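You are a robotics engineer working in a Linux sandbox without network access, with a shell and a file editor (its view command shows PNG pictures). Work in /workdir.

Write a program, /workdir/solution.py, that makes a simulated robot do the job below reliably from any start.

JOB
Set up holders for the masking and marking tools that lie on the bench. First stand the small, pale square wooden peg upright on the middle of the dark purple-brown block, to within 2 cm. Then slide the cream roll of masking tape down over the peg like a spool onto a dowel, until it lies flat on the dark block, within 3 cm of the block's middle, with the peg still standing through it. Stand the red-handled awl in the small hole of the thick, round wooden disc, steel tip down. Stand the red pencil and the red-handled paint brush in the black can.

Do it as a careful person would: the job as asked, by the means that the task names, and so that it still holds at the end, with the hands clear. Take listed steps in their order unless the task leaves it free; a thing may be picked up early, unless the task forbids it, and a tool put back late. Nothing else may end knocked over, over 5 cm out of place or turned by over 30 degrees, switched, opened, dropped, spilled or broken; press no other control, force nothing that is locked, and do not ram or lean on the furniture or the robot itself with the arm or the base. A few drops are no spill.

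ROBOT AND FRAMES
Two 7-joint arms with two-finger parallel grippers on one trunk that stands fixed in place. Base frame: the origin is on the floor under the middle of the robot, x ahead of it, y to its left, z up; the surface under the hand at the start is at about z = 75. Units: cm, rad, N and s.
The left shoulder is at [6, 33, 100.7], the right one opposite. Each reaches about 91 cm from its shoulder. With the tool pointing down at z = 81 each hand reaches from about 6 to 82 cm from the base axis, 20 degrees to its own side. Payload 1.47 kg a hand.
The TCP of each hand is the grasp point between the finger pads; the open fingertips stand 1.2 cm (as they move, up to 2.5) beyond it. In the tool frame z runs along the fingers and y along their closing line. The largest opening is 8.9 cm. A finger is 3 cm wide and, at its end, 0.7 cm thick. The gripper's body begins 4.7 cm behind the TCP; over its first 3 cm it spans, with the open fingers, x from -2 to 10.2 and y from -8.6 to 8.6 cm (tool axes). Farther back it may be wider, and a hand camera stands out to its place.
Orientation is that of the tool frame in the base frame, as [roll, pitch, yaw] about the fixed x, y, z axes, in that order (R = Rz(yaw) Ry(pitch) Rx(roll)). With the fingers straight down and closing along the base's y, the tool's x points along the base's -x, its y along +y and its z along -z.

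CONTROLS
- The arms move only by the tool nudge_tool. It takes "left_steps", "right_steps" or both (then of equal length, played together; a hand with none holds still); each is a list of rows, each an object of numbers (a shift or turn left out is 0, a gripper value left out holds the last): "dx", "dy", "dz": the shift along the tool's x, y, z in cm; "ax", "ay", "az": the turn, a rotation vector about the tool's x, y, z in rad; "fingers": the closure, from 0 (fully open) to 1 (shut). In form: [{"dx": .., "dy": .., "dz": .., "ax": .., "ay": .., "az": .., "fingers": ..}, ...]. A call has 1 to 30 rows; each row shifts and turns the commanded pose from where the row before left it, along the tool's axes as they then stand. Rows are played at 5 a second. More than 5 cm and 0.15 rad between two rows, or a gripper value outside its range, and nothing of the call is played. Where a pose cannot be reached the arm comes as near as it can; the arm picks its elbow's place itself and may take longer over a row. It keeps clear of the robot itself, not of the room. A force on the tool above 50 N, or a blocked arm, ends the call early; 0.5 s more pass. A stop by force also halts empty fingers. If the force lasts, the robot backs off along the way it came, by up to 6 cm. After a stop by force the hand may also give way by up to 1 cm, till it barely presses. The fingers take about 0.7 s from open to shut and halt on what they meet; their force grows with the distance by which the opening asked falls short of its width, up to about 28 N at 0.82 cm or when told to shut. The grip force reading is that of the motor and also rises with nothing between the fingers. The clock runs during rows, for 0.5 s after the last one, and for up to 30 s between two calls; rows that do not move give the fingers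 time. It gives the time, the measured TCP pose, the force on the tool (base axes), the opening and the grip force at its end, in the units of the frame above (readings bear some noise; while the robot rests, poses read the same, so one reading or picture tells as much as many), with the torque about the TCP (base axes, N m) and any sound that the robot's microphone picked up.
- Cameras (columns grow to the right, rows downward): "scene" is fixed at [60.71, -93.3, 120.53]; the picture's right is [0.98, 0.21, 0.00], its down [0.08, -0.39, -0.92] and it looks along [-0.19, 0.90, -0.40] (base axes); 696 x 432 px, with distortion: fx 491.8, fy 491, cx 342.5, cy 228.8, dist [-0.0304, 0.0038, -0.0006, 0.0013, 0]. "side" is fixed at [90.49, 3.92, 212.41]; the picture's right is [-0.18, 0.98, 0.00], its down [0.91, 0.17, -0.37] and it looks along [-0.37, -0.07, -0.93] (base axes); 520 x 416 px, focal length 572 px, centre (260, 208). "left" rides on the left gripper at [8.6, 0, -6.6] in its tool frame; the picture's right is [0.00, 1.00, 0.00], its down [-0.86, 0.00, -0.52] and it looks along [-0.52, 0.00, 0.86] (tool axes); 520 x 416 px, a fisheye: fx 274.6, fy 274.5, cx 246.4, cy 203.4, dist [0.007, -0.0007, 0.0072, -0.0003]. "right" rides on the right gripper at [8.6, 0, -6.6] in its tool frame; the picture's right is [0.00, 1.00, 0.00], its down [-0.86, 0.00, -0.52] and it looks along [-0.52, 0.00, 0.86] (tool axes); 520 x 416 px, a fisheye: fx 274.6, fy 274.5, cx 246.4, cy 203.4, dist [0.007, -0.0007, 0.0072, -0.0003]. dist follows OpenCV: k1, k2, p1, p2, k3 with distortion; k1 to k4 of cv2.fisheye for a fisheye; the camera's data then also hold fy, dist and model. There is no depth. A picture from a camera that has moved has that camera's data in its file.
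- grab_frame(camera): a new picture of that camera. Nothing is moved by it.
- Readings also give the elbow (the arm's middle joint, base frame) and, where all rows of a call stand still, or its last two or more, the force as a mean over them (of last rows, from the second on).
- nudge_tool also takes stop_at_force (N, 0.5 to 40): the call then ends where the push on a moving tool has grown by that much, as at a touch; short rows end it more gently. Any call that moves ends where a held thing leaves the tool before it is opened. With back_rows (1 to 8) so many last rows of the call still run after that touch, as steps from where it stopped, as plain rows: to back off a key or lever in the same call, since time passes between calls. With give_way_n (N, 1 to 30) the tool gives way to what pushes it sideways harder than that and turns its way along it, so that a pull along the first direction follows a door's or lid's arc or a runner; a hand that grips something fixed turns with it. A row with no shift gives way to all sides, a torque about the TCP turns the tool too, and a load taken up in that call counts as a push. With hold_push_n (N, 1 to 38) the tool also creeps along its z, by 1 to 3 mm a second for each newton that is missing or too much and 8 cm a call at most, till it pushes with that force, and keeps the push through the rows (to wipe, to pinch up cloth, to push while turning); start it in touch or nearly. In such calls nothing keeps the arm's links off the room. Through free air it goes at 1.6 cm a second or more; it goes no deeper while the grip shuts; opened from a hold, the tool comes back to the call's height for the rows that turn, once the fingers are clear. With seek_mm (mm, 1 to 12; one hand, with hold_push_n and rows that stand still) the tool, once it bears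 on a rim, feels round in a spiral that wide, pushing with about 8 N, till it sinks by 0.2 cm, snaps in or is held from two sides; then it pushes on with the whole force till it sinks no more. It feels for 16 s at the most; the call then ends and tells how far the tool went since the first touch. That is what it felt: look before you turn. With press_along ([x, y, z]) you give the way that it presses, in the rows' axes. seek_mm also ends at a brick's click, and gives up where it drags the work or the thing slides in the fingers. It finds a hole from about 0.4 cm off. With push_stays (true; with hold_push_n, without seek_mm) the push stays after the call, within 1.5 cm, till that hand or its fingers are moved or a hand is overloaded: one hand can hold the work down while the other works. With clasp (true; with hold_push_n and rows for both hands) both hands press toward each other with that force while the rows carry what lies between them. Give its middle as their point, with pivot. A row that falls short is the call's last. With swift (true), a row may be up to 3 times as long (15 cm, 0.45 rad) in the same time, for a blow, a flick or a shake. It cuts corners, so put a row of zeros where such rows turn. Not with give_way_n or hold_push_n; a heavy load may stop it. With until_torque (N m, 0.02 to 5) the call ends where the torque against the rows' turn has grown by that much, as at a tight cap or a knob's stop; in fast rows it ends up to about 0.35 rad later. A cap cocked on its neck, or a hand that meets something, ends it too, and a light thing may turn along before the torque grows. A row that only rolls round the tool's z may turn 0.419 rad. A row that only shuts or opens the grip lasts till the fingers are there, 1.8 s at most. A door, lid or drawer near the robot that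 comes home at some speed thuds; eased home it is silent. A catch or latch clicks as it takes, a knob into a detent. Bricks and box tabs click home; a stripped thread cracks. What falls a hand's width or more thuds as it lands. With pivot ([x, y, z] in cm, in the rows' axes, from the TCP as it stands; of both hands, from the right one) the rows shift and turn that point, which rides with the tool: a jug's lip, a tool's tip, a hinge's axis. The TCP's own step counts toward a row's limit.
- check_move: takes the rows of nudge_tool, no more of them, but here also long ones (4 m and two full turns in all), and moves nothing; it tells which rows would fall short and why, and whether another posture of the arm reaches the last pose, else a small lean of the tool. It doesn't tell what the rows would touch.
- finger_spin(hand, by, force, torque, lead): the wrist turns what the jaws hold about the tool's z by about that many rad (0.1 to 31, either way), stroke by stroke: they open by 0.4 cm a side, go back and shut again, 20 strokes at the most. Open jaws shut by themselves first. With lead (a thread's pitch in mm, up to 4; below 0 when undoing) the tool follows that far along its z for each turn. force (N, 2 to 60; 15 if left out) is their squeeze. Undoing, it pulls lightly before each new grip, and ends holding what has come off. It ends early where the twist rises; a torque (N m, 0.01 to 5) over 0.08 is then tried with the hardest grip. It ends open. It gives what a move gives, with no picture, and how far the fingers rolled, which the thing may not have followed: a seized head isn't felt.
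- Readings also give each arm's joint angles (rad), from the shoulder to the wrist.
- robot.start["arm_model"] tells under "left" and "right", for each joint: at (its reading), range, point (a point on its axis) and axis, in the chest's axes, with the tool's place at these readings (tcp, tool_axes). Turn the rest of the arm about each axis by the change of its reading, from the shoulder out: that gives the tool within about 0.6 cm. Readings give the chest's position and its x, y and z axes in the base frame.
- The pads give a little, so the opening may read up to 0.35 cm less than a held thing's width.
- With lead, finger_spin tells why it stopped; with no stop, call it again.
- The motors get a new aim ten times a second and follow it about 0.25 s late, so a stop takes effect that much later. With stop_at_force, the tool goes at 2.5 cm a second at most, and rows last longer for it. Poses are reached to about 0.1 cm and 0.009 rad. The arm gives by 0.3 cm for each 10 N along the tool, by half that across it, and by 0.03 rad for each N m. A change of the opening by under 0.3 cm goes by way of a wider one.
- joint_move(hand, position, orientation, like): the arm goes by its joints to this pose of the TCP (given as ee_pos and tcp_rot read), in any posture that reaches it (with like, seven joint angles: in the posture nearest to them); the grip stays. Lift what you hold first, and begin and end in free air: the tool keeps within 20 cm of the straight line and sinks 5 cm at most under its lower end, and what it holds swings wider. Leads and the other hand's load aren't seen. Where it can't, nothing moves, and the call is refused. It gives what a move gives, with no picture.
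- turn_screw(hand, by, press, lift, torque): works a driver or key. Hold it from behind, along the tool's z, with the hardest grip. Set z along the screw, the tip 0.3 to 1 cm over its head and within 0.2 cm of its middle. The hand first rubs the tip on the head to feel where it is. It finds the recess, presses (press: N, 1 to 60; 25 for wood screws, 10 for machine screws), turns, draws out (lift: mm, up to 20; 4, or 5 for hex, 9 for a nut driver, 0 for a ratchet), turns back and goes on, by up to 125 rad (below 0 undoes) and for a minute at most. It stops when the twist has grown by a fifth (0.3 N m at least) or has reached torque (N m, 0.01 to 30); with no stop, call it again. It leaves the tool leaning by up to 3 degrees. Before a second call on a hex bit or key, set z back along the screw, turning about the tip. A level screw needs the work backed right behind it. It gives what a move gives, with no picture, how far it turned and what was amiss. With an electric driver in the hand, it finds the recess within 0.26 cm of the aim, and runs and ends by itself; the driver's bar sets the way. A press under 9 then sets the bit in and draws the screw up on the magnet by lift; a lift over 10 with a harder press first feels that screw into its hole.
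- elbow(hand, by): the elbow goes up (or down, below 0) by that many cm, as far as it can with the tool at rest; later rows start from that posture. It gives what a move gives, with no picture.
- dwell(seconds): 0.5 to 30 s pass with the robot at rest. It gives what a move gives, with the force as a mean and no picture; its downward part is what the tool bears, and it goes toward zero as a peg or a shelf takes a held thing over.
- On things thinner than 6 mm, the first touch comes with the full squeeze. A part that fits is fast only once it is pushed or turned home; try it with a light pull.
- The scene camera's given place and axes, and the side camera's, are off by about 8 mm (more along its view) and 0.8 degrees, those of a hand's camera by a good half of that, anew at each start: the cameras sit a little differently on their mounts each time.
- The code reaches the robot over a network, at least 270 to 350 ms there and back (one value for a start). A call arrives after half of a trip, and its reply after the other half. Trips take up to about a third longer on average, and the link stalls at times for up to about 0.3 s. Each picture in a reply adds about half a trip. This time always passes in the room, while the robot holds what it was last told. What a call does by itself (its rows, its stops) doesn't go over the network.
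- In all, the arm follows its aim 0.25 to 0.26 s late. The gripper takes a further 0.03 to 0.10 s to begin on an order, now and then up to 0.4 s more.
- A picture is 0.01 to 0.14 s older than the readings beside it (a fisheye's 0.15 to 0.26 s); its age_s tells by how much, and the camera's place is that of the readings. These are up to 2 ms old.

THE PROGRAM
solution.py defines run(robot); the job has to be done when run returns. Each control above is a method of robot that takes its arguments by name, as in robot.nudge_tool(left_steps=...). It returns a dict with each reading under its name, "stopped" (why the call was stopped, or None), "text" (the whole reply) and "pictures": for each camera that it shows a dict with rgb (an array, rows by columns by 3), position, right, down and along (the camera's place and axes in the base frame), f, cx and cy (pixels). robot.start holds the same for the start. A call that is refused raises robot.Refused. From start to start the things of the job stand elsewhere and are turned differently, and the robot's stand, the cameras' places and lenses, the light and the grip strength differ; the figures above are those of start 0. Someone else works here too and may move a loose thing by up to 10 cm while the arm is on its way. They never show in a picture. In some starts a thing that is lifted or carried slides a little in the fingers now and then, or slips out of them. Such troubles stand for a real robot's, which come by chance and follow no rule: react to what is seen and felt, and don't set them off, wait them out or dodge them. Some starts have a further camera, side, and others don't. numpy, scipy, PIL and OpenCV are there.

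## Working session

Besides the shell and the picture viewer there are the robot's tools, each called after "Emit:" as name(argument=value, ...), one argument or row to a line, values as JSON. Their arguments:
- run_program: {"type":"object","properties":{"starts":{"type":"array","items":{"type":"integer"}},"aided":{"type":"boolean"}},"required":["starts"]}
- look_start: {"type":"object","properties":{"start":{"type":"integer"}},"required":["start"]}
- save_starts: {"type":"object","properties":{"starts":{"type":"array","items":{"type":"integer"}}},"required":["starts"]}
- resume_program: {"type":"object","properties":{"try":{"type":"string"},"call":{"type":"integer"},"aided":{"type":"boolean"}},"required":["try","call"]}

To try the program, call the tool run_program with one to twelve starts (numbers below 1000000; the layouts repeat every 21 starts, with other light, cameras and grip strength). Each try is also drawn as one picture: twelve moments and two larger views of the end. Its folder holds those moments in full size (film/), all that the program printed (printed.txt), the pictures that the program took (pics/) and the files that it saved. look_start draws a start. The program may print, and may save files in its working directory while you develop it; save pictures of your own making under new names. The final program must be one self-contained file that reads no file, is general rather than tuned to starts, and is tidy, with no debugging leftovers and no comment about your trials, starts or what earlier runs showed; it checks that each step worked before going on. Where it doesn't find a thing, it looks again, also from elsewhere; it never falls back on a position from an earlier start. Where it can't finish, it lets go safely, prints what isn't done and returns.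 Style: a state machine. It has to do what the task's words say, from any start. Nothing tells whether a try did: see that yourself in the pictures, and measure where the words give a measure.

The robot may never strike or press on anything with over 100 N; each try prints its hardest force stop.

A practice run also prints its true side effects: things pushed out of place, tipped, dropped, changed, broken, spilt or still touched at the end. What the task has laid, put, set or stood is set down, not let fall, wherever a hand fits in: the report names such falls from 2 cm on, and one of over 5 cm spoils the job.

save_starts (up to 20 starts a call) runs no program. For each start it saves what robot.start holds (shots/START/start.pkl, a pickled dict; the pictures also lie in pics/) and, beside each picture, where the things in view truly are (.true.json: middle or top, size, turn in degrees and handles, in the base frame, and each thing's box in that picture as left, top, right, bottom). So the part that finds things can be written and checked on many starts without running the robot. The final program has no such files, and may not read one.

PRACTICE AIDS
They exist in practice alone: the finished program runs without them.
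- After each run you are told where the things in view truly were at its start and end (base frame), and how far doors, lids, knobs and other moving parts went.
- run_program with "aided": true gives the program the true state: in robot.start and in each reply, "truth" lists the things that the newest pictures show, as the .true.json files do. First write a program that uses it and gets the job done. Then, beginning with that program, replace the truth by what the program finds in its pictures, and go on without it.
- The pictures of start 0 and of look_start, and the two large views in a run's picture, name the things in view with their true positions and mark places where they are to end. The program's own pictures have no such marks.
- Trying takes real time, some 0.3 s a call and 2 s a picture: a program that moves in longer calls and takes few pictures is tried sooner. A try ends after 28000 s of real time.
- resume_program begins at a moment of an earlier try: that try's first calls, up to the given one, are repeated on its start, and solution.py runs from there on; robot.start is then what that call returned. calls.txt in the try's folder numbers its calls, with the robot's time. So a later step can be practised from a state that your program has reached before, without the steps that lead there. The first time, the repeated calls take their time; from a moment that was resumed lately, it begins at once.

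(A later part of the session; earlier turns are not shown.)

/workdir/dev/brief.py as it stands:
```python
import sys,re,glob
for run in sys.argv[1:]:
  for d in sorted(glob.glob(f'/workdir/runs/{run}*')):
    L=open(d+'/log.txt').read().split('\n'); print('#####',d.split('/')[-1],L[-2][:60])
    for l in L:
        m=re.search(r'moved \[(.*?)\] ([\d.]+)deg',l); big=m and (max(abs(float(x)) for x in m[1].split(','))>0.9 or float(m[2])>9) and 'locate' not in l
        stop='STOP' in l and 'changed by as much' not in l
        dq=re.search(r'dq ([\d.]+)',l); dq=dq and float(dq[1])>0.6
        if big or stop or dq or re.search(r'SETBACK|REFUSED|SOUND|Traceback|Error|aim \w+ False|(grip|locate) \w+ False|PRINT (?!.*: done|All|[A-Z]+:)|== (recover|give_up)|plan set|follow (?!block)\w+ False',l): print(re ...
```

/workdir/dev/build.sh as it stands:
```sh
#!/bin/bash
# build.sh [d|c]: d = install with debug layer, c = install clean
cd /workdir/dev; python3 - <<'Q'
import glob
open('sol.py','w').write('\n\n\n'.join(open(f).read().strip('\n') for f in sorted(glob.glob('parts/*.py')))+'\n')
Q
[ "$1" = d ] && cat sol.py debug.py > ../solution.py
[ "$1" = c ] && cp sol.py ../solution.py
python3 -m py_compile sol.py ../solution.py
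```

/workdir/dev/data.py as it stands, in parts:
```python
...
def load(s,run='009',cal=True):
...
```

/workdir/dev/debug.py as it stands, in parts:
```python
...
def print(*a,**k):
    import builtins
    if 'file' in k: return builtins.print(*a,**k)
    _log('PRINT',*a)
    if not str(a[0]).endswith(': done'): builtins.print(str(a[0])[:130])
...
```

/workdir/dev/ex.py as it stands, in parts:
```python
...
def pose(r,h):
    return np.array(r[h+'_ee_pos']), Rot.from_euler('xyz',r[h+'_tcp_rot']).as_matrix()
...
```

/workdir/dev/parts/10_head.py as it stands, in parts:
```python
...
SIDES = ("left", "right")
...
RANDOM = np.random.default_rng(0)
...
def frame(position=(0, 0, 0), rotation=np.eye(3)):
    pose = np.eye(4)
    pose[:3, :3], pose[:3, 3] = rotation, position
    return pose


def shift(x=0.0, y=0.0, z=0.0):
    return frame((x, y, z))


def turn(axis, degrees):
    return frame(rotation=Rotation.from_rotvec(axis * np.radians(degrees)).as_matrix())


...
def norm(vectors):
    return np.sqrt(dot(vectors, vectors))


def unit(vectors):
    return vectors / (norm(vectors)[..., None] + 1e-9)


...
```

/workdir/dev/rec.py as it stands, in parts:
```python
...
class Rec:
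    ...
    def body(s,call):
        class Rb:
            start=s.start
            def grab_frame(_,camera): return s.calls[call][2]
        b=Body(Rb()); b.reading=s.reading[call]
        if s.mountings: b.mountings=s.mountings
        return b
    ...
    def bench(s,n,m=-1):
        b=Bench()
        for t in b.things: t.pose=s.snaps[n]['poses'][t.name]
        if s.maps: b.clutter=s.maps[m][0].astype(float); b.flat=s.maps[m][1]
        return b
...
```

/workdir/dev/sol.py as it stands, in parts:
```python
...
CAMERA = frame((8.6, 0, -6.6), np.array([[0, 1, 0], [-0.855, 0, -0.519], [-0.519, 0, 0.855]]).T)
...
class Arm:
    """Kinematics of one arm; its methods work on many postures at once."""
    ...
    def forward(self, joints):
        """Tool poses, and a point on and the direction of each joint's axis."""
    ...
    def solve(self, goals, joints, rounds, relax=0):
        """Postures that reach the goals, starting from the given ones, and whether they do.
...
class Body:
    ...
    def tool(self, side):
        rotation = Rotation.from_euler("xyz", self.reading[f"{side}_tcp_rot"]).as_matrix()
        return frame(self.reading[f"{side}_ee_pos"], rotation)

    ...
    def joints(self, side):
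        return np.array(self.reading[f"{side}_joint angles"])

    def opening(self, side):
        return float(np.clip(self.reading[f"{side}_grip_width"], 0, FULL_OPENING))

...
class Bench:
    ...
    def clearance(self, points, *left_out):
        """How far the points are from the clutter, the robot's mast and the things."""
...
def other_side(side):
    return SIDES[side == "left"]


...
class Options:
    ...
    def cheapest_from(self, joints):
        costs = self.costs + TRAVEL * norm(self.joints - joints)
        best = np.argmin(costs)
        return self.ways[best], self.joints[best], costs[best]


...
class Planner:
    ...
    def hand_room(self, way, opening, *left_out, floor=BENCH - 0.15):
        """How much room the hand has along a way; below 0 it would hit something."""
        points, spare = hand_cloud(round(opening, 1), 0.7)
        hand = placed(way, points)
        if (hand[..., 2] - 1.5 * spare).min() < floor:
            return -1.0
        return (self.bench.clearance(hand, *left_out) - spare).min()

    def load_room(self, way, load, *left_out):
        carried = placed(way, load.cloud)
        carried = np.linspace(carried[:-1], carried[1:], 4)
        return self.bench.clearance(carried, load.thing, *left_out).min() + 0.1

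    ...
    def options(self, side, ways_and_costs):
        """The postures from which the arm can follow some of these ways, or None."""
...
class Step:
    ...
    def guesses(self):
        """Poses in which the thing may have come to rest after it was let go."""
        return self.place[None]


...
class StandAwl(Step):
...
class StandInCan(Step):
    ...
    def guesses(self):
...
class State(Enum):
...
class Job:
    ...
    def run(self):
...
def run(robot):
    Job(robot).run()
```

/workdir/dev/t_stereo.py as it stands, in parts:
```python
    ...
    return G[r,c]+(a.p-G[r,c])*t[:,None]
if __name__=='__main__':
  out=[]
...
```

```bash
cd /workdir/dev; nproc; cat > mock.py <<'E'
"""mock.py SEED world...  (seed 0 = as seen; else things are moved by up to 10 cm and turned)"""
from rec import *
import os,time,io,contextlib
def world(name):
    f=f'/tmp/w_{name}.pkl'
    if not os.path.exists(f):
        R=Rec(f'*_start{name}' if '_' not in name else name); n=[k for k,s in R.snaps.items() if len(s['calls'])>8][:8][-1]
        pickle.dump((R.snaps[n]['poses'],R.maps[0],R.start),open(f,'wb'))
    return pickle.load(open(f,'rb'))
class Mock:
    class Refused(Exception): pass
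    def __init__(s,start):
        s.start=start; s.r=dict(start); s.arms={h:Arm(h,start) for h in SIDES}; s.travel=0; s.moves=0; s.minroom=9
    def put(s,h,q):
        T=s.arms[h].forward(q[None])[0][0]; s.travel+=np.abs(q-s.r[h+'_joint angles']).max()
        s.minroom=min(s.minroom,np.minimum(q-s.arms[h].low,s.arms[h].high-q).min())
        s.r=dict(s.r); s.r.update({h+'_joint angles':q,h+'_ee_pos':T[:3,3],h+'_tcp_rot':Rotation.from_matrix(T[:3,:3]).as_euler('xyz'),'stopped':None})
    def joint_move(s,hand,position,orientation,like):
        s.moves+=1; s.put(hand,np.array(like)); return s.r
    def nudge_tool(s,left_steps=None,right_steps=None,stop_at_force=None):
        h='left' if left_steps else 'right'; s.r['stopped']=None
        for r in left_steps or right_steps:
            if 'fingers' in r: s.r[h+'_grip_width']=8.88*(1-r['fingers']) or s.shut(); continue
            q=np.array(s.r[h+'_joint angles']); T=s.arms[h].forward(q[None])[0][0]@frame([r['dx'],r['dy'],r['dz']],Rotation.from_rotvec([r['ax'],r['ay'],r['az']]).as_matrix())
            s.put(h,s.arms[h].solve(T[None],q[None],5)[0][0])
            if stop_at_force==3 and r['dx']**2+r['dy']**2+r['dz']**2<.0121 and r is (left_steps or right_steps)[7]: s.r['stopped']='force'; break
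        return s.r
class J(Job):
    def survey(s):
        s.surveys=9
        if s.plan is None and s.bench.things[0].pose is None:
            for t in s.bench.things: t.pose=s.poses[t.name]
            s.bench.clutter,s.bench.flat=s.map[0].astype(float),s.map[1]
            if s.seed:
                g=np.random.default_rng(s.seed)
                for t in s.bench.things:
                    p0=t.pose
                    for k in range(300):
                        t.pose=shift(*p0[:2,3]+g.uniform(-9,9,2))@turn(Z,g.uniform(0,360))@shift(*-p0[:2,3])@p0; c=t.cloud
                        ij=np.rint(c-s.bench.cells[0,0]).astype(int)
                        if c[:,0].min()>33 and c[:,0].max()<75 and abs(c[:,1]).max()<58 and s.bench.flat[ij[:,0],ij[:,1]].all() and s.bench.clearance(c,t).min()>1.5: break
                    else: t.pose=p0
        return State.CHOOSE
    def is_in_place(s,step,*a):
        if step.place is None: return False
        if step is s.step and step.thing.name=='pencil' and step.holder:
            G=step.guesses(); d=-unit(s.hand[:3,2]*(1,1,0)); up=G[:,:3,0]*np.sign(G[:,2:3,0]); 
            step.thing.pose=G[np.argmax(-up@(turn(Z,RANDOM.normal()*20)[:3,:3]@d)-norm((G[:,:3,3]-step.holder.position)[:,:2])*.1)]
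        return True
    def choose(s):
        t=time.time(); r=super().choose()
        if r is State.SURVEY: print({t.name:t.pose[:3,[0,3]].T.round(1).tolist() for t in s.bench.things})
        if r is State.APPROACH:
            p=s.plan; w=p.options.cheapest_from(s.body.joints(p.side))[0]
            print(f'  {s.step.words[:22]:22} {p.side:5} hold {p.hold.cost:.1f} cost {p.cost:4.1f} room {s.planner.hand_room(w,p.hold.opening,s.step.thing):.1f} t {time.time()-t:.0f}',end=' ')
        return r
    def release(s):
        l=s.body.load; s.hand=s.body.tool(l.side); print('| room %.1f'%min(s.planner.hand_room(s.way,s.body.opening(l.side)+s.step.leeway,l.thing,s.step.brushed,floor=70),s.planner.load_room(s.way,l,s.step.holder,s.step.brushed)))
        return super().release()
class V0:
    def __init__(s,T): s.eye=(T@CAMERA)[:3,3]
_ac=Planner.aim_camera
def ac(s,side,focus,wish,*a):
    t=time.time(); r=_ac(s,side,focus,wish,*a)
    if s.body.load:
        e=(s.body.tool(side)@CAMERA)[:3,3]-focus; print(f'obs {r} d{norm(e):.0f} el{np.degrees(np.arcsin(unit(e)[2])):.0f} across {abs(unit(e*(1,1,0))@s.body.tool(other_side(side))[:3,1]):.2f} t{time.time()-t:.0f}',end=' ')
    elif not r: print('AIM FAILED')
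    return r
Planner.aim_camera=ac; StandAwl.sharpen=lambda *a:None
def one(arg):
    seed,name=arg; out=io.StringIO()
    with contextlib.redirect_stdout(out):
        poses,mp,st=world(name); m=Mock(st); j=J(m); j.poses,j.map,j.seed=poses,mp,seed; m.shut=lambda: j.plan.hold.width
        j.body.look=lambda side,*a: V0(j.body.tool(side)); j.bench.follow=j.bench.follow_held=j.bench.search_anyhow=lambda *a: True; j.bench.glance_over=lambda *a: None
        t=time.time(); print('####',name,seed)
        try: j.run()
        except Exception: import traceback; print(traceback.format_exc())
        print(f' time {time.time()-t:.0f} travel {m.travel:.0f} moves {m.moves} joint room {m.minroom:.2f}')
    return '\n'.join(l for l in out.getvalue().split('\n') if not l.endswith(': done'))
if __name__=='__main__':
    from multiprocessing import Pool
    with Pool(int(os.environ.get('P',3))) as p:
        for o in p.imap(one,[(int(s),n) for s in sys.argv[1].split(',') for n in sys.argv[2:]]): print(o,end='',flush=True)
E
export OMP_NUM_THREADS=1 OPENBLAS_NUM_THREADS=1; time python3 mock.py 0 210 211 213 215 218 219
```

```text
2
#### 210 0
  stand the peg on the b left  hold 0.6 cost  1.7 room 7.2 t 3 obs True d33 el30 across 0.97 t2 | room 3.7
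  set the awl aside      left  hold 3.0 cost 11.9 room 0.4 t 12 obs True d40 el30 across 0.99 t2 | room 4.2
  slide the tape over th left  hold 0.1 cost  4.6 room 7.8 t 6 obs True d27 el30 across 0.92 t2 | room 0.9
  stand the awl in the d right hold 2.3 cost  7.2 room 1.0 t 3 obs True d40 el30 across 0.86 t2 | room 4.5
  stand the pencil in th right hold 1.3 cost  4.6 room 3.0 t 6 obs True d40 el30 across 0.59 t1 | room 1.7
  stand the brush in the right hold 0.8 cost  8.4 room 3.4 t 12 obs True d27 el30 across 0.97 t2 | room 1.4
All done.
 time 108 travel 62 moves 71 joint room 0.32
#### 211 0
  stand the peg on the b left  hold 0.6 cost  1.8 room 5.2 t 3 obs True d27 el45 across 0.98 t2 | room 3.7
  slide the tape over th left  hold 0.0 cost  4.3 room 3.7 t 7 obs True d27 el30 across 0.88 t2 | room 0.9
  stand the awl in the d right hold 0.8 cost  5.0 room 1.2 t 2 obs True d27 el30 across 0.97 t2 | room 5.6
  stand the pencil in th right hold 1.8 cost  7.6 room 3.1 t 12 obs True d40 el30 across 0.59 t1 | room 1.3
  stand the brush in the right hold 0.8 cost  8.0 room 9.0 t 15 obs True d27 el30 across 0.97 t2 | room 1.3
All done.
 time 93 travel 57 moves 62 joint room 0.24
#### 213 0
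  stand the peg on the b left  hold 0.6 cost  1.7 room 7.2 t 3 obs True d27 el30 across 0.87 t2 | room 3.7
  slide the tape over th right hold 0.0 cost  3.9 room 4.3 t 6 obs True d40 el30 across 1.00 t2 | room 0.9
  stand the awl in the d right hold 3.1 cost  7.1 room 1.2 t 2 obs True d27 el30 across 0.96 t2 | room 5.1
  stand the pencil in th right hold 1.3 cost  4.1 room 4.3 t 5 obs True d27 el30 across 0.99 t2 | room 1.7
  stand the brush in the right hold 2.8 cost  9.7 room 6.5 t 13 obs True d27 el30 across 1.00 t2 | room 1.6
All done.
 time 86 travel 54 moves 61 joint room 0.34
#### 215 0
  stand the peg on the b left  hold 0.6 cost  2.0 room 5.9 t 2 obs True d27 el30 across 0.98 t2 | room 3.7
  slide the tape over th left  hold 0.0 cost  4.2 room 8.0 t 6 obs True d27 el30 across 0.88 t2 | room 0.9
  stand the awl in the d right hold 0.8 cost  3.5 room 2.2 t 2 obs True d27 el30 across 0.97 t2 | room 6.0
  stand the pencil in th right hold 1.3 cost  4.6 room 3.8 t 6 obs True d27 el30 across 0.98 t3 | room 1.7
  stand the brush in the right hold 0.8 cost  8.7 room 12.8 t 11 obs True d27 el30 across 0.98 t2 | room 1.5
All done.
 time 78 travel 53 moves 57 joint room 0.31
#### 218 0
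  stand the peg on the b left  hold 0.6 cost  1.8 room 2.9 t 3 obs True d27 el30 across 0.82 t2 | room 3.7
  slide the tape over th left  hold 0.0 cost  4.6 room 6.7 t 5 obs True d27 el30 across 0.97 t2 | room 0.9
  stand the awl in the d right hold 0.8 cost  3.1 room 6.3 t 2 obs True d27 el30 across 0.82 t2 | room 6.0
  stand the pencil in th right hold 1.3 cost  6.2 room 1.7 t 10 obs True d40 el30 across 0.47 t1 | room 1.7
  stand the brush in the right hold 2.8 cost 10.1 room 2.1 t 12 obs True d27 el30 across 0.98 t1 | room 1.3
All done.
 time 77 travel 57 moves 64 joint room 0.41
#### 219 0
  stand the peg on the b left  hold 0.6 cost  1.7 room 4.8 t 2 obs True d27 el45 across 0.97 t2 | room 3.7
  slide the tape over th right hold 0.0 cost  4.1 room 5.6 t 6 obs True d27 el30 across 0.89 t2 | room 0.9
  stand the awl in the d right hold 0.8 cost  3.1 room 8.9 t 1 obs True d27 el30 across 0.97 t1 | room 6.0
  stand the pencil in th right hold 1.9 cost  8.2 room 0.7 t 15 obs True d33 el30 across 0.79 t1 | room 1.7
  stand the brush in the right hold 0.8 cost  7.4 room 4.8 t 7 obs True d27 el30 across 1.00 t1 | room 1.3
All done.
 time 71 travel 51 moves 58 joint room 0.44
real	3m2.314s
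user	5m41.337s
sys	0m1.517s
```

```bash
cd /workdir/dev; bash build.sh d
```

```text
(no output)
```

Emit:
run_program(
  starts=[222,223,224,225,226,227,228,229,230,210,216,221],
  aided=true,
)

```text
start 222: the program ran to its end; ended at 510 s after 217 calls; force stops 0; side effects: none; picture: runs/012_start222/film.png
truly, at the start (base frame, cm): upright wood block middle [61.8, 19.9, 78.9], turned -147.0 degrees; dark wood block middle [51.4, 8.9, 77.2], turned 160.0 degrees; masking tape middle [41.3, 30.4, 76.2], turned 61.0 degrees; red-handled awl middle [42.5, -2.0, 75.4], turned -90.0 degrees; bored round plinth middle [29.4, -33.8, 77.3], turned 45.0 degrees; pencil middle [53.5, -29.2, 75.4], turned -8.0 degrees; black can middle [56.3, -16.2, 81.0], turned -98.0 degrees; paint brush middle [47.2, -41.6, 75.7], turned 48.0 degrees
truly, at the end (base frame, cm): upright wood block middle [51.3, 9.0, 83.4], turned -165.0 degrees; dark wood block middle [51.4, 8.9, 77.2], turned 160.0 degrees; masking tape middle [52.1, 9.1, 80.7], turned 118.0 degrees; red-handled awl middle [29.0, -34.1, 84.1], turned -97.0 degrees; bored round plinth middle [29.4, -33.8, 77.3], turned 45.0 degrees; pencil middle [58.7, -16.2, 82.8], turned -110.0 degrees; black can middle [56.3, -16.2, 81.0], turned -98.0 degrees; paint brush middle [57.2, -16.8, 82.9], turned 156.0 degrees; wax cake middle [54.0, 51.0, 75.9], turned -90.0 degrees; wax tin lid middle [55.0, 38.0, 78.8], turned -90.0 degrees; wax tin middle [55.0, 38.0, 77.0], turned -90.0 degrees; kitchen scale tare button middle [57.4, -66.5, 76.9], slid to -0.0 (shut 0.0, open 0.2)
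truly, parts that move: kitchen scale tare button slides from 0 (shut) to 2 (open) mm: -0 at the start, -0 to -0 on the way, -0 at the end
All done.

start 223: the program ran to its end; ended at 715 s after 303 calls; force stops 0; side effects: none; picture: runs/012_start223/film.png
truly, at the start (base frame, cm): upright wood block middle [38.4, 10.6, 78.9], turned 111.0 degrees; dark wood block middle [25.9, 5.9, 77.2], turned 20.0 degrees; masking tape middle [38.2, 31.7, 76.2], turned -54.0 degrees; red-handled awl middle [42.5, -2.0, 75.4], turned -90.0 degrees; bored round plinth middle [27.2, -20.6, 77.3], turned -167.0 degrees; pencil middle [71.4, -7.8, 75.4], turned 179.0 degrees; black can middle [46.1, -15.3, 81.0], turned -78.0 degrees; paint brush middle [46.1, -39.0, 75.7], turned 6.0 degrees; sandpaper sheet middle [69.0, -13.0, 75.0]
truly, at the end (base frame, cm): upright wood block middle [25.9, 5.9, 83.4], turned 90.0 degrees; dark wood block middle [25.9, 5.9, 77.2], turned 20.0 degrees; masking tape middle [26.1, 6.8, 80.7], turned 16.0 degrees; red-handled awl middle [27.8, -20.2, 84.0], turned -31.0 degrees; bored round plinth middle [27.2, -20.6, 77.3], turned -167.0 degrees; pencil middle [44.3, -14.4, 83.2], turned 148.0 degrees; black can middle [46.1, -15.3, 81.0], turned -78.0 degrees; paint brush middle [45.4, -18.8, 84.2], turned 74.0 degrees; wax cake middle [54.0, 51.0, 75.9], turned -90.0 degrees; wax tin lid middle [55.0, 38.0, 78.8], turned -90.0 degrees; wax tin middle [55.0, 38.0, 77.0], turned -90.0 degrees; kitchen scale tare button middle [57.4, -66.5, 76.9], slid to -0.0 (shut 0.0, open 0.2)
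truly, parts that move: kitchen scale tare button slides from 0 (shut) to 2 (open) mm: -0 at the start, -0 to -0 on the way, -0 at the end
ALIGN: the tape cannot be made out in the hand
ALIGN: the tape cannot be made out in the hand
ALIGN: the tape cannot be made out in the hand
ALIGN: the tape cannot be made out in the hand
ALIGN: the tape cannot be made out in the hand
ALIGN: the tape cannot be made out in the hand
ALIGN: the tape cannot be made out in the hand
ALIGN: the tape cannot be made out in the hand
ALIGN: the tape cannot be made out in the hand
ALIGN: the tape cannot be made out in the hand
ALIGN: the tape cannot be made out in the hand
ALIGN: the tape cannot be made out in the hand
ALIGN: the tape cannot be made out in the hand
All done.

start 224: the program ran to its end; ended at 1311 s after 492 calls; force stops 0; side effects: block under crown tipped; block under crown was dropped, not set down; picture: runs/012_start224/film.png
truly, at the start (base frame, cm): upright wood block middle [71.5, 30.3, 78.9], turned -89.0 degrees; dark wood block middle [36.4, 5.3, 77.2], turned 40.0 degrees; masking tape middle [60.7, 13.6, 76.2], turned 69.0 degrees; red-handled awl middle [52.5, -2.0, 75.4], turned -90.0 degrees; bored round plinth middle [38.0, -19.9, 77.3], turned 4.0 degrees; pencil middle [63.5, -34.6, 75.4], turned 36.0 degrees; black can middle [60.9, -10.7, 81.0], turned 3.0 degrees; paint brush middle [53.1, -50.9, 75.7], turned 14.0 degrees; wax cake middle [64.0, 51.0, 75.9], turned -90.0 degrees; wax tin lid middle [65.0, 38.0, 78.8], turned -90.0 degrees
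truly, at the end (base frame, cm): upright wood block middle [15.3, -7.6, 6.6], turned 159.0 degrees; dark wood block middle [36.4, 5.3, 77.2], turned 40.0 degrees; masking tape middle [40.0, 27.9, 76.2], turned 22.0 degrees; red-handled awl middle [38.4, -19.4, 84.0], turned 43.0 degrees; bored round plinth middle [37.9, -19.9, 77.3], turned 4.0 degrees; pencil middle [63.5, -10.8, 82.9], turned 107.0 degrees; black can middle [60.9, -10.7, 81.0], turned 3.0 degrees; paint brush middle [62.1, -10.6, 83.0], turned 173.0 degrees
truly, parts that move: kitchen scale tare button slides from 0 (shut) to 2 (open) mm: -0 at the start, -0 to -0 on the way, -0 at the end
CARRY: the tape is not between the fingers
ALIGN: the peg is not where it was
ALIGN: the peg is not where it was
ALIGN: the peg is not where it was
ALIGN: the peg is not where it was
ALIGN: the peg is not where it was
ALIGN: the peg is not where it was
ALIGN: the peg is not where it was
ALIGN: the peg is not where it was
ALIGN: the peg is not where it was
ALIGN: the peg is not where it was
ALIGN: the peg is not where it was
There seems to be no way to stand the pencil in the can.
stand the peg on the block: not done
There seems to be no way to stand the peg on the block.
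There seems to be no way to stand the peg on the block.
There seems to be no way to stand the peg on the block.
Not done: stand the peg on the block; slide the tape over the peg

start 225: the program ran to its end; ended at 507 s after 213 calls; force stops 0; side effects: none; picture: runs/012_start225/film.png
truly, at the start (base frame, cm): upright wood block middle [51.9, 32.8, 78.9], turned -171.0 degrees; dark wood block middle [31.9, 7.6, 77.2], turned 28.0 degrees; masking tape middle [35.9, 30.8, 76.2], turned 112.0 degrees; red-handled awl middle [47.5, 3.0, 75.4], turned -90.0 degrees; bored round plinth middle [32.1, -10.3, 77.3], turned -86.0 degrees; pencil middle [73.0, -20.1, 75.4], turned -23.0 degrees; black can middle [51.4, -5.5, 81.0], turned 102.0 degrees; paint brush middle [46.9, -24.3, 75.7], turned -36.0 degrees
truly, at the end (base frame, cm): upright wood block middle [32.0, 7.5, 83.4], turned 151.0 degrees; dark wood block middle [31.9, 7.6, 77.2], turned 28.0 degrees; masking tape middle [32.8, 7.4, 80.7], turned 87.0 degrees; red-handled awl middle [31.7, -9.8, 84.0], turned -160.0 degrees; bored round plinth middle [32.1, -10.3, 77.3], turned -86.0 degrees; pencil middle [53.1, -3.7, 82.9], turned -61.0 degrees; black can middle [51.4, -5.5, 81.0], turned 101.0 degrees; paint brush middle [52.3, -4.9, 83.0], turned -146.0 degrees; wax tin lid middle [60.0, 43.0, 78.8], turned -90.0 degrees; wax cake middle [59.0, 56.0, 75.9], turned -90.0 degrees; wax tin middle [60.0, 43.0, 77.0], turned -90.0 degrees
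truly, parts that move: kitchen scale tare button slides from 0 (shut) to 2 (open) mm: -0 at the start, -0 to -0 on the way, -0 at the end
All done.

start 226: the program ran to its end; ended at 512 s after 214 calls; force stops 0; side effects: none; picture: runs/012_start226/film.png
truly, at the start (base frame, cm): upright wood block middle [60.5, 29.6, 78.9], turned -14.0 degrees; dark wood block middle [36.7, 7.7, 77.2], turned -119.0 degrees; masking tape middle [46.0, 26.1, 76.2], turned -164.0 degrees; red-handled awl middle [52.5, -2.0, 75.4], turned -90.0 degrees; bored round plinth middle [41.1, -31.3, 77.3], turned -29.0 degrees; pencil middle [69.1, -26.0, 75.4], turned 94.0 degrees; black can middle [58.3, -18.4, 81.0], turned 2.0 degrees; paint brush middle [56.9, -35.3, 75.7], turned 46.0 degrees
truly, at the end (base frame, cm): upright wood block middle [36.7, 7.5, 83.4], turned -60.0 degrees; dark wood block middle [36.7, 7.7, 77.2], turned -119.0 degrees; masking tape middle [37.3, 6.9, 80.7], turned 122.0 degrees; red-handled awl middle [41.4, -31.4, 84.1], turned -14.0 degrees; bored round plinth middle [41.1, -31.3, 77.3], turned -29.0 degrees; pencil middle [60.6, -18.9, 82.8], turned 99.0 degrees; black can middle [58.3, -18.4, 81.0], turned 2.0 degrees; paint brush middle [59.5, -18.3, 83.0], turned 175.0 degrees
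truly, parts that move: kitchen scale tare button slides from 0 (shut) to 2 (open) mm: -0 at the start, -0 to -0 on the way, -0 at the end
All done.

start 227: the program ran to its end; ended at 567 s after 234 calls; force stops 0; side effects: none; picture: runs/012_start227/film.png
truly, at the start (base frame, cm): upright wood block middle [70.1, 12.5, 78.9], turned 98.0 degrees; dark wood block middle [44.6, 5.8, 77.2], turned -177.0 degrees; masking tape middle [48.6, 30.2, 76.2], turned 43.0 degrees; red-handled awl middle [52.5, -7.0, 75.4], turned -90.0 degrees; bored round plinth middle [36.5, -24.5, 77.3], turned -159.0 degrees; pencil middle [52.4, -45.4, 75.4], turned 161.0 degrees; black can middle [56.0, -27.1, 81.0], turned 168.0 degrees; paint brush middle [46.8, -55.5, 75.7], turned -19.0 degrees
truly, at the end (base frame, cm): upright wood block middle [44.7, 5.8, 83.4], turned 104.0 degrees; dark wood block middle [44.6, 5.8, 77.2], turned -177.0 degrees; masking tape middle [44.5, 6.7, 80.7], turned -5.0 degrees; red-handled awl middle [36.6, -24.9, 84.1], turned -143.0 degrees; bored round plinth middle [36.5, -24.5, 77.3], turned -159.0 degrees; pencil middle [56.3, -27.9, 82.5], turned 83.0 degrees; black can middle [56.0, -27.1, 81.0], turned 168.0 degrees; paint brush middle [53.2, -25.1, 84.1], turned -35.0 degrees
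truly, parts that move: kitchen scale tare button slides from 0 (shut) to 2 (open) mm: -0 at the start, -0 to -0 on the way, -0 at the end
APPROACH: the pencil is not where it was
All done.

start 228: the program ran to its end; ended at 566 s after 234 calls; force stops 0; side effects: none; picture: runs/012_start228/film.png
truly, at the start (base frame, cm): upright wood block middle [49.8, 4.3, 78.9], turned 120.0 degrees; dark wood block middle [26.7, 0.0, 77.2], turned -86.0 degrees; masking tape middle [51.7, 20.6, 76.2], turned -88.0 degrees; red-handled awl middle [42.5, -2.0, 75.4], turned -90.0 degrees; bored round plinth middle [30.8, -14.6, 77.3], turned 103.0 degrees; pencil middle [47.8, -45.4, 75.4], turned -78.0 degrees; black can middle [43.1, -27.8, 81.0], turned -10.0 degrees; paint brush middle [25.7, -37.5, 75.7], turned -86.0 degrees
truly, at the end (base frame, cm): upright wood block middle [26.8, 0.1, 83.4], turned 150.0 degrees; dark wood block middle [26.7, 0.0, 77.2], turned -86.0 degrees; masking tape middle [27.7, -0.2, 80.7], turned -101.0 degrees; red-handled awl middle [31.2, -14.0, 84.0], turned -69.0 degrees; bored round plinth middle [30.8, -14.6, 77.3], turned 103.0 degrees; pencil middle [42.3, -29.7, 83.1], turned -110.0 degrees; black can middle [43.1, -27.8, 81.0], turned -10.0 degrees; paint brush middle [40.1, -26.4, 84.1], turned -27.0 degrees; wax cake middle [54.0, 51.0, 75.9], turned -90.0 degrees; wax tin lid middle [55.0, 38.0, 78.8], turned -90.0 degrees; wax tin middle [55.0, 38.0, 77.0], turned -90.0 degrees; kitchen scale tare button middle [57.4, -66.5, 76.9], slid to -0.0 (shut 0.0, open 0.2)
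truly, parts that move: kitchen scale tare button slides from 0 (shut) to 2 (open) mm: -0 at the start, -0 to -0 on the way, -0 at the end
APPROACH: the brush is not where it was
All done.

start 229: the program ran to its end; ended at 499 s after 214 calls; force stops 0; side effects: none; picture: runs/012_start229/film.png
truly, at the start (base frame, cm): upright wood block middle [36.8, 1.3, 78.9], turned 36.0 degrees; dark wood block middle [29.7, 16.1, 77.2], turned -104.0 degrees; masking tape middle [40.0, 39.5, 76.2], turned -106.0 degrees; red-handled awl middle [42.5, -7.0, 75.4], turned -90.0 degrees; bored round plinth middle [30.2, -30.3, 77.3], turned 166.0 degrees; pencil middle [53.3, -27.8, 75.4], turned -138.0 degrees; black can middle [56.2, -13.3, 81.0], turned -89.0 degrees; paint brush middle [32.5, -51.5, 75.7], turned 175.0 degrees; wax tin lid middle [55.0, 33.0, 78.8], turned -90.0 degrees
truly, at the end (base frame, cm): upright wood block middle [29.6, 16.1, 83.4], turned 60.0 degrees; dark wood block middle [29.7, 16.1, 77.2], turned -104.0 degrees; masking tape middle [29.3, 15.2, 80.7], turned -103.0 degrees; red-handled awl middle [30.5, -30.9, 84.0], turned -28.0 degrees; bored round plinth middle [30.2, -30.3, 77.3], turned 166.0 degrees; pencil middle [58.0, -14.5, 83.2], turned -37.0 degrees; black can middle [56.2, -13.3, 81.0], turned -89.0 degrees; paint brush middle [55.3, -16.7, 84.2], turned 72.0 degrees; wax cake middle [54.0, 46.0, 75.9], turned -90.0 degrees; wax tin lid middle [55.0, 33.0, 78.8], turned -90.0 degrees; wax tin middle [55.0, 33.0, 77.0], turned -90.0 degrees
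truly, parts that move: kitchen scale tare button slides from 0 (shut) to 2 (open) mm: -0 at the start, -0 to -0 on the way, -0 at the end
All done.

start 230: the program ran to its end; ended at 555 s after 223 calls; force stops 0; side effects: none; picture: runs/012_start230/film.png
truly, at the start (base frame, cm): upright wood block middle [44.9, 23.6, 78.9], turned -121.0 degrees; dark wood block middle [25.3, 18.1, 77.2], turned -70.0 degrees; masking tape middle [27.8, 49.2, 76.2], turned -141.0 degrees; red-handled awl middle [42.5, 3.0, 75.4], turned -90.0 degrees; bored round plinth middle [25.8, -9.5, 77.3], turned 101.0 degrees; pencil middle [59.5, -30.2, 75.4], turned -89.0 degrees; black can middle [51.9, -5.8, 81.0], turned -111.0 degrees; paint brush middle [44.9, -44.1, 75.7], turned 90.0 degrees
truly, at the end (base frame, cm): upright wood block middle [25.3, 18.0, 83.4], turned -104.0 degrees; dark wood block middle [25.3, 18.1, 77.2], turned -70.0 degrees; masking tape middle [26.1, 18.0, 80.7], turned 161.0 degrees; red-handled awl middle [25.8, -10.2, 84.0], turned -45.0 degrees; bored round plinth middle [25.8, -9.5, 77.3], turned 101.0 degrees; pencil middle [51.4, -5.2, 82.5], turned -67.0 degrees; black can middle [51.9, -5.8, 81.0], turned -111.0 degrees; paint brush middle [54.6, -3.9, 84.1], turned -135.0 degrees; wax tin lid middle [55.0, 43.0, 78.8], turned -90.0 degrees; wax cake middle [54.0, 56.0, 75.9], turned -90.0 degrees; wax tin middle [55.0, 43.0, 77.0], turned -90.0 degrees; kitchen scale tare button middle [57.4, -61.5, 76.9], slid to -0.0 (shut 0.0, open 0.2)
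truly, parts that move: kitchen scale tare button slides from 0 (shut) to 2 (open) mm: -0 at the start, -0 to -0 on the way, -0 at the end
ALIGN: the pencil has slid in the fingers
All done.

start 210: the program ran to its end; ended at 715 s after 294 calls; force stops 0; side effects: none; picture: runs/012_start210/film.png
truly, at the start (base frame, cm): upright wood block middle [59.3, 13.4, 78.9], turned -116.0 degrees; dark wood block middle [47.6, 1.3, 77.2], turned 97.0 degrees; masking tape middle [40.6, 25.9, 76.2], turned 87.0 degrees; red-handled awl middle [52.5, -7.0, 75.4], turned -90.0 degrees; bored round plinth middle [36.3, -20.7, 77.3], turned 36.0 degrees; pencil middle [64.9, -34.9, 75.4], turned 87.0 degrees; black can middle [59.0, -16.3, 81.0], turned 25.0 degrees; paint brush middle [52.9, -37.1, 75.7], turned -139.0 degrees
truly, at the end (base frame, cm): upright wood block middle [47.7, 1.1, 83.4], turned -135.0 degrees; dark wood block middle [47.6, 1.3, 77.2], turned 97.0 degrees; masking tape middle [48.4, 0.8, 80.7], turned 47.0 degrees; red-handled awl middle [35.9, -20.2, 84.0], turned 26.0 degrees; bored round plinth middle [36.3, -20.7, 77.3], turned 36.0 degrees; pencil middle [61.0, -17.6, 82.8], turned 77.0 degrees; black can middle [59.0, -16.3, 81.0], turned 25.0 degrees; paint brush middle [60.1, -16.4, 83.0], turned 164.0 degrees
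truly, parts that move: kitchen scale tare button slides from 0 (shut) to 2 (open) mm: -0 at the start, -0 to -0 on the way, -0 at the end
ALIGN: the peg has slid in the fingers
ALIGN: the pencil has slid in the fingers
GRASP: the right hand was stopped: stopped in row 2 (right hand): the held thing left the tool; the commanded pose is now the meas
GRASP: the right hand was stopped: stopped in row 1 (right hand): the held thing left the tool; the commanded pose is now the meas
All done.

start 216: the program ran to its end; ended at 643 s after 274 calls; force stops 0; side effects: none; picture: runs/012_start216/film.png
truly, at the start (base frame, cm): upright wood block middle [65.5, 6.4, 78.9], turned -32.0 degrees; dark wood block middle [42.1, 16.2, 77.2], turned 145.0 degrees; masking tape middle [48.0, 36.1, 76.2], turned 36.0 degrees; red-handled awl middle [52.5, -2.0, 75.4], turned -90.0 degrees; bored round plinth middle [37.6, -30.1, 77.3], turned 95.0 degrees; pencil middle [66.4, -20.7, 75.4], turned -177.0 degrees; black can middle [65.4, -10.9, 81.0], turned -5.0 degrees; paint brush middle [53.7, -32.8, 75.7], turned -125.0 degrees
truly, at the end (base frame, cm): upright wood block middle [42.2, 16.3, 83.4], turned -29.0 degrees; dark wood block middle [42.1, 16.2, 77.2], turned 145.0 degrees; masking tape middle [41.5, 17.1, 80.7], turned 30.0 degrees; red-handled awl middle [37.5, -29.4, 84.0], turned -28.0 degrees; bored round plinth middle [37.6, -30.1, 77.3], turned 95.0 degrees; pencil middle [65.3, -11.7, 82.5], turned 101.0 degrees; black can middle [65.4, -10.9, 81.0], turned -5.0 degrees; paint brush middle [68.7, -10.9, 84.1], turned -176.0 degrees
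truly, parts that move: kitchen scale tare button slides from 0 (shut) to 2 (open) mm: -0 at the start, -0 to -0 on the way, -0 at the end
CARRY: the left arm did not arrive: stopped (left hand): the held thing left the tool; the commanded pose is now the measured one
ALIGN: the peg has slid in the fingers
GRASP: the left hand was stopped: stopped in row 1 (left hand): the held thing left the tool; the commanded pose is now the measur
GRASP: the left hand was stopped: stopped in row 7 (left hand): the held thing left the tool; the commanded pose is now the measur
All done.

start 221: the program ran to its end; ended at 542 s after 219 calls; force stops 0; side effects: none; picture: runs/012_start221/film.png
truly, at the start (base frame, cm): upright wood block middle [53.1, 2.9, 78.9], turned 127.0 degrees; dark wood block middle [30.0, 5.6, 77.2], turned 94.0 degrees; masking tape middle [43.7, 23.4, 76.2], turned 166.0 degrees; red-handled awl middle [47.5, -7.0, 75.4], turned -90.0 degrees; bored round plinth middle [41.7, -19.8, 77.3], turned 86.0 degrees; pencil middle [60.1, -34.0, 75.4], turned -173.0 degrees; black can middle [62.2, -21.3, 81.0], turned -103.0 degrees; paint brush middle [50.4, -49.1, 75.7], turned -39.0 degrees
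truly, at the end (base frame, cm): upright wood block middle [30.0, 5.6, 83.4], turned 150.0 degrees; dark wood block middle [30.0, 5.6, 77.2], turned 94.0 degrees; masking tape middle [30.9, 5.4, 80.7], turned 124.0 degrees; red-handled awl middle [41.5, -19.5, 84.1], turned -28.0 degrees; bored round plinth middle [41.7, -19.8, 77.3], turned 86.0 degrees; pencil middle [62.6, -20.7, 82.5], turned -105.0 degrees; black can middle [62.2, -21.3, 81.0], turned -103.0 degrees; paint brush middle [59.4, -19.2, 84.1], turned -36.0 degrees; wax cake middle [59.0, 46.0, 75.9], turned -90.0 degrees
truly, parts that move: kitchen scale tare button slides from 0 (shut) to 2 (open) mm: -0 at the start, -0 to -0 on the way, -0 at the end
All done.
```

```bash
cd /workdir/dev; python3 brief.py 012_start224 | head -50; grep -n "grip tape" ../runs/012_start223/log.txt | cut -c1-230 | head -20
```

```text
##### 012_start224 [492 1311s] PRINT Not done: stand the peg on the block; slid
[83 181s] !! SETBACK the tape is not between the fingers
[83 181s] == recover slide the tape over the peg
[84 183s]    nudge left 1  p [39.64, 1.68, 96.84] F [0.4, -0.2, -0.3] w 4.1    SOUND ['heard: thud, thud']
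[90 193s]  #19 locate tape False [] moved [0.0, 0.0, 0.0] 0.0deg at [36.76, 5.07, 94.54] | true+0 err [-8.44, 5.77, 18.34] yaw -24.0 tilt 0
[90 193s]  #20 search tape True (0.83, [0.38, 0.52, 0.83]) moved [8.35, -5.72, -18.29] 56.9deg at [45.11, -0.65, 76.25] | true+0 err [-0.09, 0.05, 0.05] yaw -24.0 tilt 0
[90 193s]  #21 search awl True (0.72, [0.59, 0.72, 0.73]) moved [3.4, -0.43, 0.0] 80.9deg at [55.72, -2.41, 75.5] | true+0 err [-0.18, -0.11, 0.1] yaw -5.0 tilt 89
[90 193s]  #22 follow awl True (0.0, [0.59, 0.72, 0.73]) moved [3.4, -0.43, 0.0] 80.9deg at [55.72, -2.41, 75.5] | true+0 err [-0.18, -0.11, 0.1] yaw -5.0 tilt 89
[90 193s]  plan set the awl aside: right hold 7.2 cost 12.3 open 2.1 z [0.0, 0.0, -1.0] room 2.4
[137 313s]  #32 follow peg False (0.04, [0.11, 0.2, 0.21]) moved [0.0, 0.0, 0.0] 0.0deg at [36.38, 5.39, 83.4] | true+0 err [21.08, 12.99, 76.8] yaw 159.0 tilt 90
[137 313s] !! SETBACK the peg is not where it was
[137 313s] == recover slide the tape over the peg
[142 334s]  #38 follow peg False (0.08, [0.1, 0.12, 0.12]) moved [0.0, 0.0, 0.0] 0.0deg at [36.38, 5.39, 83.4] | true+0 err [21.08, 12.99, 76.8] yaw 159.0 tilt 90
[142 334s]  #41 search block True (0.17, [0.21, 0.25, 0.43]) moved [0.88, 0.74, 0.0] 89.7deg at [37.16, 6.03, 77.25] | true+0 err [0.76, 0.73, 0.05] yaw 40.0 tilt 0
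[142 334s]  #42 follow block True (0.17, [0.21, 0.25, 0.43]) moved [0.88, 0.74, 0.0] 89.7deg at [37.16, 6.03, 77.25] | true+0 err [0.76, 0.73, 0.05] yaw 40.0 tilt 0
[142 334s] !! SETBACK the peg is not where it was
[142 334s] == recover slide the tape over the peg
[148 357s]  #45 follow peg False (0.06, [0.1, 0.11, 0.12]) moved [0.0, 0.0, 0.0] 0.0deg at [36.38, 5.39, 83.4] | true+0 err [21.08, 12.99, 76.8] yaw 159.0 tilt 90
[148 357s]  #48 search block True (0.6, [0.13, 0.31, 0.6]) moved [-0.89, -0.75, 0.0] 90.3deg at [36.28, 5.29, 77.25] | true+0 err [-0.12, -0.01, 0.05] yaw 40.0 tilt 0
[148 357s]  #49 follow block True (0.37, [0.31, 0.37, 0.6]) moved [-0.89, -0.75, 0.0] 90.3deg at [36.28, 5.29, 77.25] | true+0 err [-0.12, -0.01, 0.05] yaw 40.0 tilt 0
[148 357s] !! SETBACK the peg is not where it was
[148 357s] == recover slide the tape over the peg
[155 383s]  #52 follow peg False (0.05, [0.12, 0.13, 0.13]) moved [0.0, 0.0, 0.0] 0.0deg at [36.38, 5.39, 83.4] | true+0 err [21.08, 12.99, 76.8] yaw 159.0 tilt 90
[155 383s] !! SETBACK the peg is not where it was
[155 383s] == recover slide the tape over the peg
[161 405s]  #58 follow peg False (0.04, [0.16, 0.2, 0.2]) moved [0.0, 0.0, 0.0] 0.0deg at [36.38, 5.39, 83.4] | true+0 err [21.08, 12.99, 76.8] yaw 159.0 tilt 90
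[161 405s] !! SETBACK the peg is not where it was
[161 405s] == recover slide the tape over the peg
[166 427s]  #64 follow peg False (0.08, [0.1, 0.12, 0.13]) moved [0.0, 0.0, 0.0] 0.0deg at [36.38, 5.39, 83.4] | true+0 err [21.08, 12.99, 76.8] yaw 159.0 tilt 90
[166 427s] !! SETBACK the peg is not where it was
[166 427s] == recover slide the tape over the peg
[172 449s]  #71 follow peg False (0.06, [0.11, 0.11, 0.12]) moved [0.0, 0.0, 0.0] 0.0deg at [36.38, 5.39, 83.4] | true+0 err [21.08, 12.99, 76.8] yaw 159.0 tilt 90
[172 449s] !! SETBACK the peg is not where it was
[172 449s] == recover slide the tape over the peg
[179 474s]  #77 follow peg False (0.05, [0.12, 0.12, 0.13]) moved [0.0, 0.0, 0.0] 0.0deg at [36.38, 5.39, 83.4] | true+0 err [21.08, 12.99, 76.8] yaw 159.0 tilt 90
[179 474s] !! SETBACK the peg is not where it was
[179 474s] == recover slide the tape over the peg
[185 498s]  #83 follow peg False (0.04, [0.16, 0.19, 0.21]) moved [0.0, 0.0, 0.0] 0.0deg at [36.38, 5.39, 83.4] | true+0 err [21.08, 12.99, 76.8] yaw 159.0 tilt 90
[185 498s] !! SETBACK the peg is not where it was
[185 498s] == recover slide the tape over the peg
[190 518s]  #89 follow peg False (0.08, [0.1, 0.12, 0.13]) moved [0.0, 0.0, 0.0] 0.0deg at [36.38, 5.39, 83.4] | true+0 err [21.08, 12.99, 76.8] yaw 159.0 tilt 90
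[190 518s] !! SETBACK the peg is not where it was
[190 518s] == recover slide the tape over the peg
[196 540s]  #96 follow peg False (0.06, [0.11, 0.12, 0.12]) moved [0.0, 0.0, 0.0] 0.0deg at [36.38, 5.39, 83.4] | true+0 err [21.08, 12.99, 76.8] yaw 159.0 tilt 90
[196 540s] !! SETBACK the peg is not where it was
[196 540s] == recover slide the tape over the peg
[324 872s]  #128 locate pencil False [0.49] moved [0.0, 0.0, 0.0] 0.0deg at [61.0, -11.38, 82.55] | true+0 err [-2.5, -0.58, -0.35] yaw 107.0 tilt 61
[324 872s]  #130 search pencil True (0.45, [0.56, 0.61, 0.61]) moved [21.47, 1.73, -7.83] 93.5deg at [82.47, -9.65, 74.72] | true+0 err [18.97, 1.15, -8.18] yaw 107.0 tilt 61
[324 872s] PRINT There seems to be no way to stand the pencil in the can.
[372 987s]  #138 locate peg False [0.04] moved [0.0, 0.0, 0.0] 0.0deg at [36.38, 5.39, 83.4] | true+0 err [21.08, 12.99, 76.8] yaw 159.0 tilt 90
105:[88 188s]  #19 grip tape False [0.35, 0.35, 0.34] moved [0.0, 0.0, 0.0] 0.0deg at [25.83, 6.36, 94.52] x[0.32, 0.95, 0.0] z[0.0, 0.0, 1.0] | true+0 err [0.13, 0.16, 0.02] yaw 15.0 tilt 0
116:[94 197s]  #20 grip tape True [0.42, 0.42, 0.42] moved [-0.17, -0.1, 0.04] 1.6deg at [25.66, 6.27, 94.56] x[0.33, 0.94, -0.02] z[-0.01, 0.02, 1.0] | true+0 err [-0.04, 0.07, 0.06] yaw 15.0 tilt 0
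120:[97 203s]  #23 grip tape False [0.19, 0.19, 0.19] moved [0.0, 0.0, 0.0] 0.0deg at [25.93, 6.28, 89.6] x[0.32, 0.95, 0.0] z[0.0, 0.0, 1.0] | true+0 err [-0.07, 0.08, 0.0] yaw 15.0 tilt 1
132:[104 218s]  #24 grip tape False [0.22, 0.22, 0.22] moved [0.0, 0.0, 0.0] 0.0deg at [25.87, 6.32, 94.56] x[0.32, 0.95, 0.0] z[0.0, 0.0, 1.0] | true+0 err [-0.03, 0.12, 0.06] yaw 15.0 tilt 1
143:[110 235s]  #25 grip tape False [0.21, 0.21, 0.21] moved [0.0, 0.0, 0.0] 0.0deg at [25.86, 6.32, 94.57] x[0.32, 0.95, 0.0] z[0.0, 0.0, 1.0] | true+0 err [-0.04, 0.12, 0.07] yaw 15.0 tilt 1
154:[116 246s]  #26 grip tape False [0.33, 0.33, 0.33] moved [0.0, 0.0, 0.0] 0.0deg at [25.86, 6.32, 94.56] x[0.32, 0.95, 0.0] z[0.0, 0.0, 1.0] | true+0 err [-0.04, 0.12, 0.06] yaw 15.0 tilt 1
165:[122 259s]  #27 grip tape False [0.31, 0.31, 0.31] moved [0.0, 0.0, 0.0] 0.0deg at [25.87, 6.32, 94.57] x[0.32, 0.95, 0.0] z[0.0, 0.0, 1.0] | true+0 err [-0.03, 0.12, 0.07] yaw 15.0 tilt 1
175:[127 268s]  #28 grip tape False [0.22, 0.22, 0.22] moved [0.0, 0.0, 0.0] 0.0deg at [25.85, 6.32, 94.57] x[0.32, 0.95, 0.0] z[0.0, 0.0, 1.0] | true+0 err [-0.05, 0.12, 0.07] yaw 15.0 tilt 1
187:[134 286s]  #29 grip tape False [0.2, 0.21, 0.17] moved [0.0, 0.0, 0.0] 0.0deg at [25.84, 6.32, 94.56] x[0.32, 0.95, 0.0] z[0.0, 0.0, 1.0] | true+0 err [-0.06, 0.12, 0.06] yaw 15.0 tilt 1
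200:[141 315s]  #30 grip tape False [0.34, 0.34, 0.34] moved [0.0, 0.0, 0.0] 0.0deg at [25.86, 6.31, 94.57] x[0.32, 0.95, 0.0] z[0.0, 0.0, 1.0] | true+0 err [-0.04, 0.11, 0.07] yaw 15.0 tilt 0
211:[147 327s]  #31 grip tape True [0.38, 0.38, 0.38] moved [-0.02, -0.05, 0.04] 0.9deg at [25.83, 6.27, 94.61] x[0.32, 0.95, -0.01] z[-0.01, 0.01, 1.0] | true+0 err [-0.07, 0.07, 0.11] yaw 15.0 tilt 0
215:[150 334s]  #34 grip tape False [0.35, 0.35, 0.35] moved [0.0, 0.0, 0.0] 0.0deg at [25.95, 6.35, 89.52] x[0.32, 0.95, 0.01] z[0.0, -0.01, 1.0] | true+0 err [-0.15, 0.05, 0.02] yaw 15.0 tilt 2
228:[158 351s]  #35 grip tape False [0.22, 0.21, 0.21] moved [0.0, 0.0, 0.0] 0.0deg at [25.79, 6.32, 94.56] x[0.32, 0.95, 0.0] z[0.0, 0.0, 1.0] | true+0 err [-0.11, 0.02, 0.06] yaw 15.0 tilt 1
239:[164 368s]  #36 grip tape False [0.2, 0.21, 0.2] moved [0.0, 0.0, 0.0] 0.0deg at [25.79, 6.31, 94.56] x[0.32, 0.95, 0.0] z[0.0, 0.0, 1.0] | true+0 err [-0.11, 0.01, 0.06] yaw 15.0 tilt 1
250:[170 380s]  #37 grip tape False [0.33, 0.33, 0.33] moved [0.0, 0.0, 0.0] 0.0deg at [25.79, 6.33, 94.56] x[0.32, 0.95, 0.0] z[0.0, 0.0, 1.0] | true+0 err [-0.11, 0.03, 0.06] yaw 15.0 tilt 1
262:[177 400s]  #38 grip tape True [0.53, 0.53, 0.53] moved [-0.01, 0.02, 0.03] 0.5deg at [25.78, 6.34, 94.56] x[0.32, 0.95, -0.01] z[-0.01, 0.01, 1.0] | true+0 err [-0.12, 0.04, 0.06] yaw 15.0 tilt 1
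265:[180 406s]  #40 grip tape True [0.48, 0.48, 0.48] moved [0.01, -0.02, -0.02] 0.3deg at [25.91, 6.36, 89.57] x[0.32, 0.95, 0.0] z[0.0, 0.0, 1.0] | true+0 err [-0.09, 0.06, 0.07] yaw 15.0 tilt 2
```

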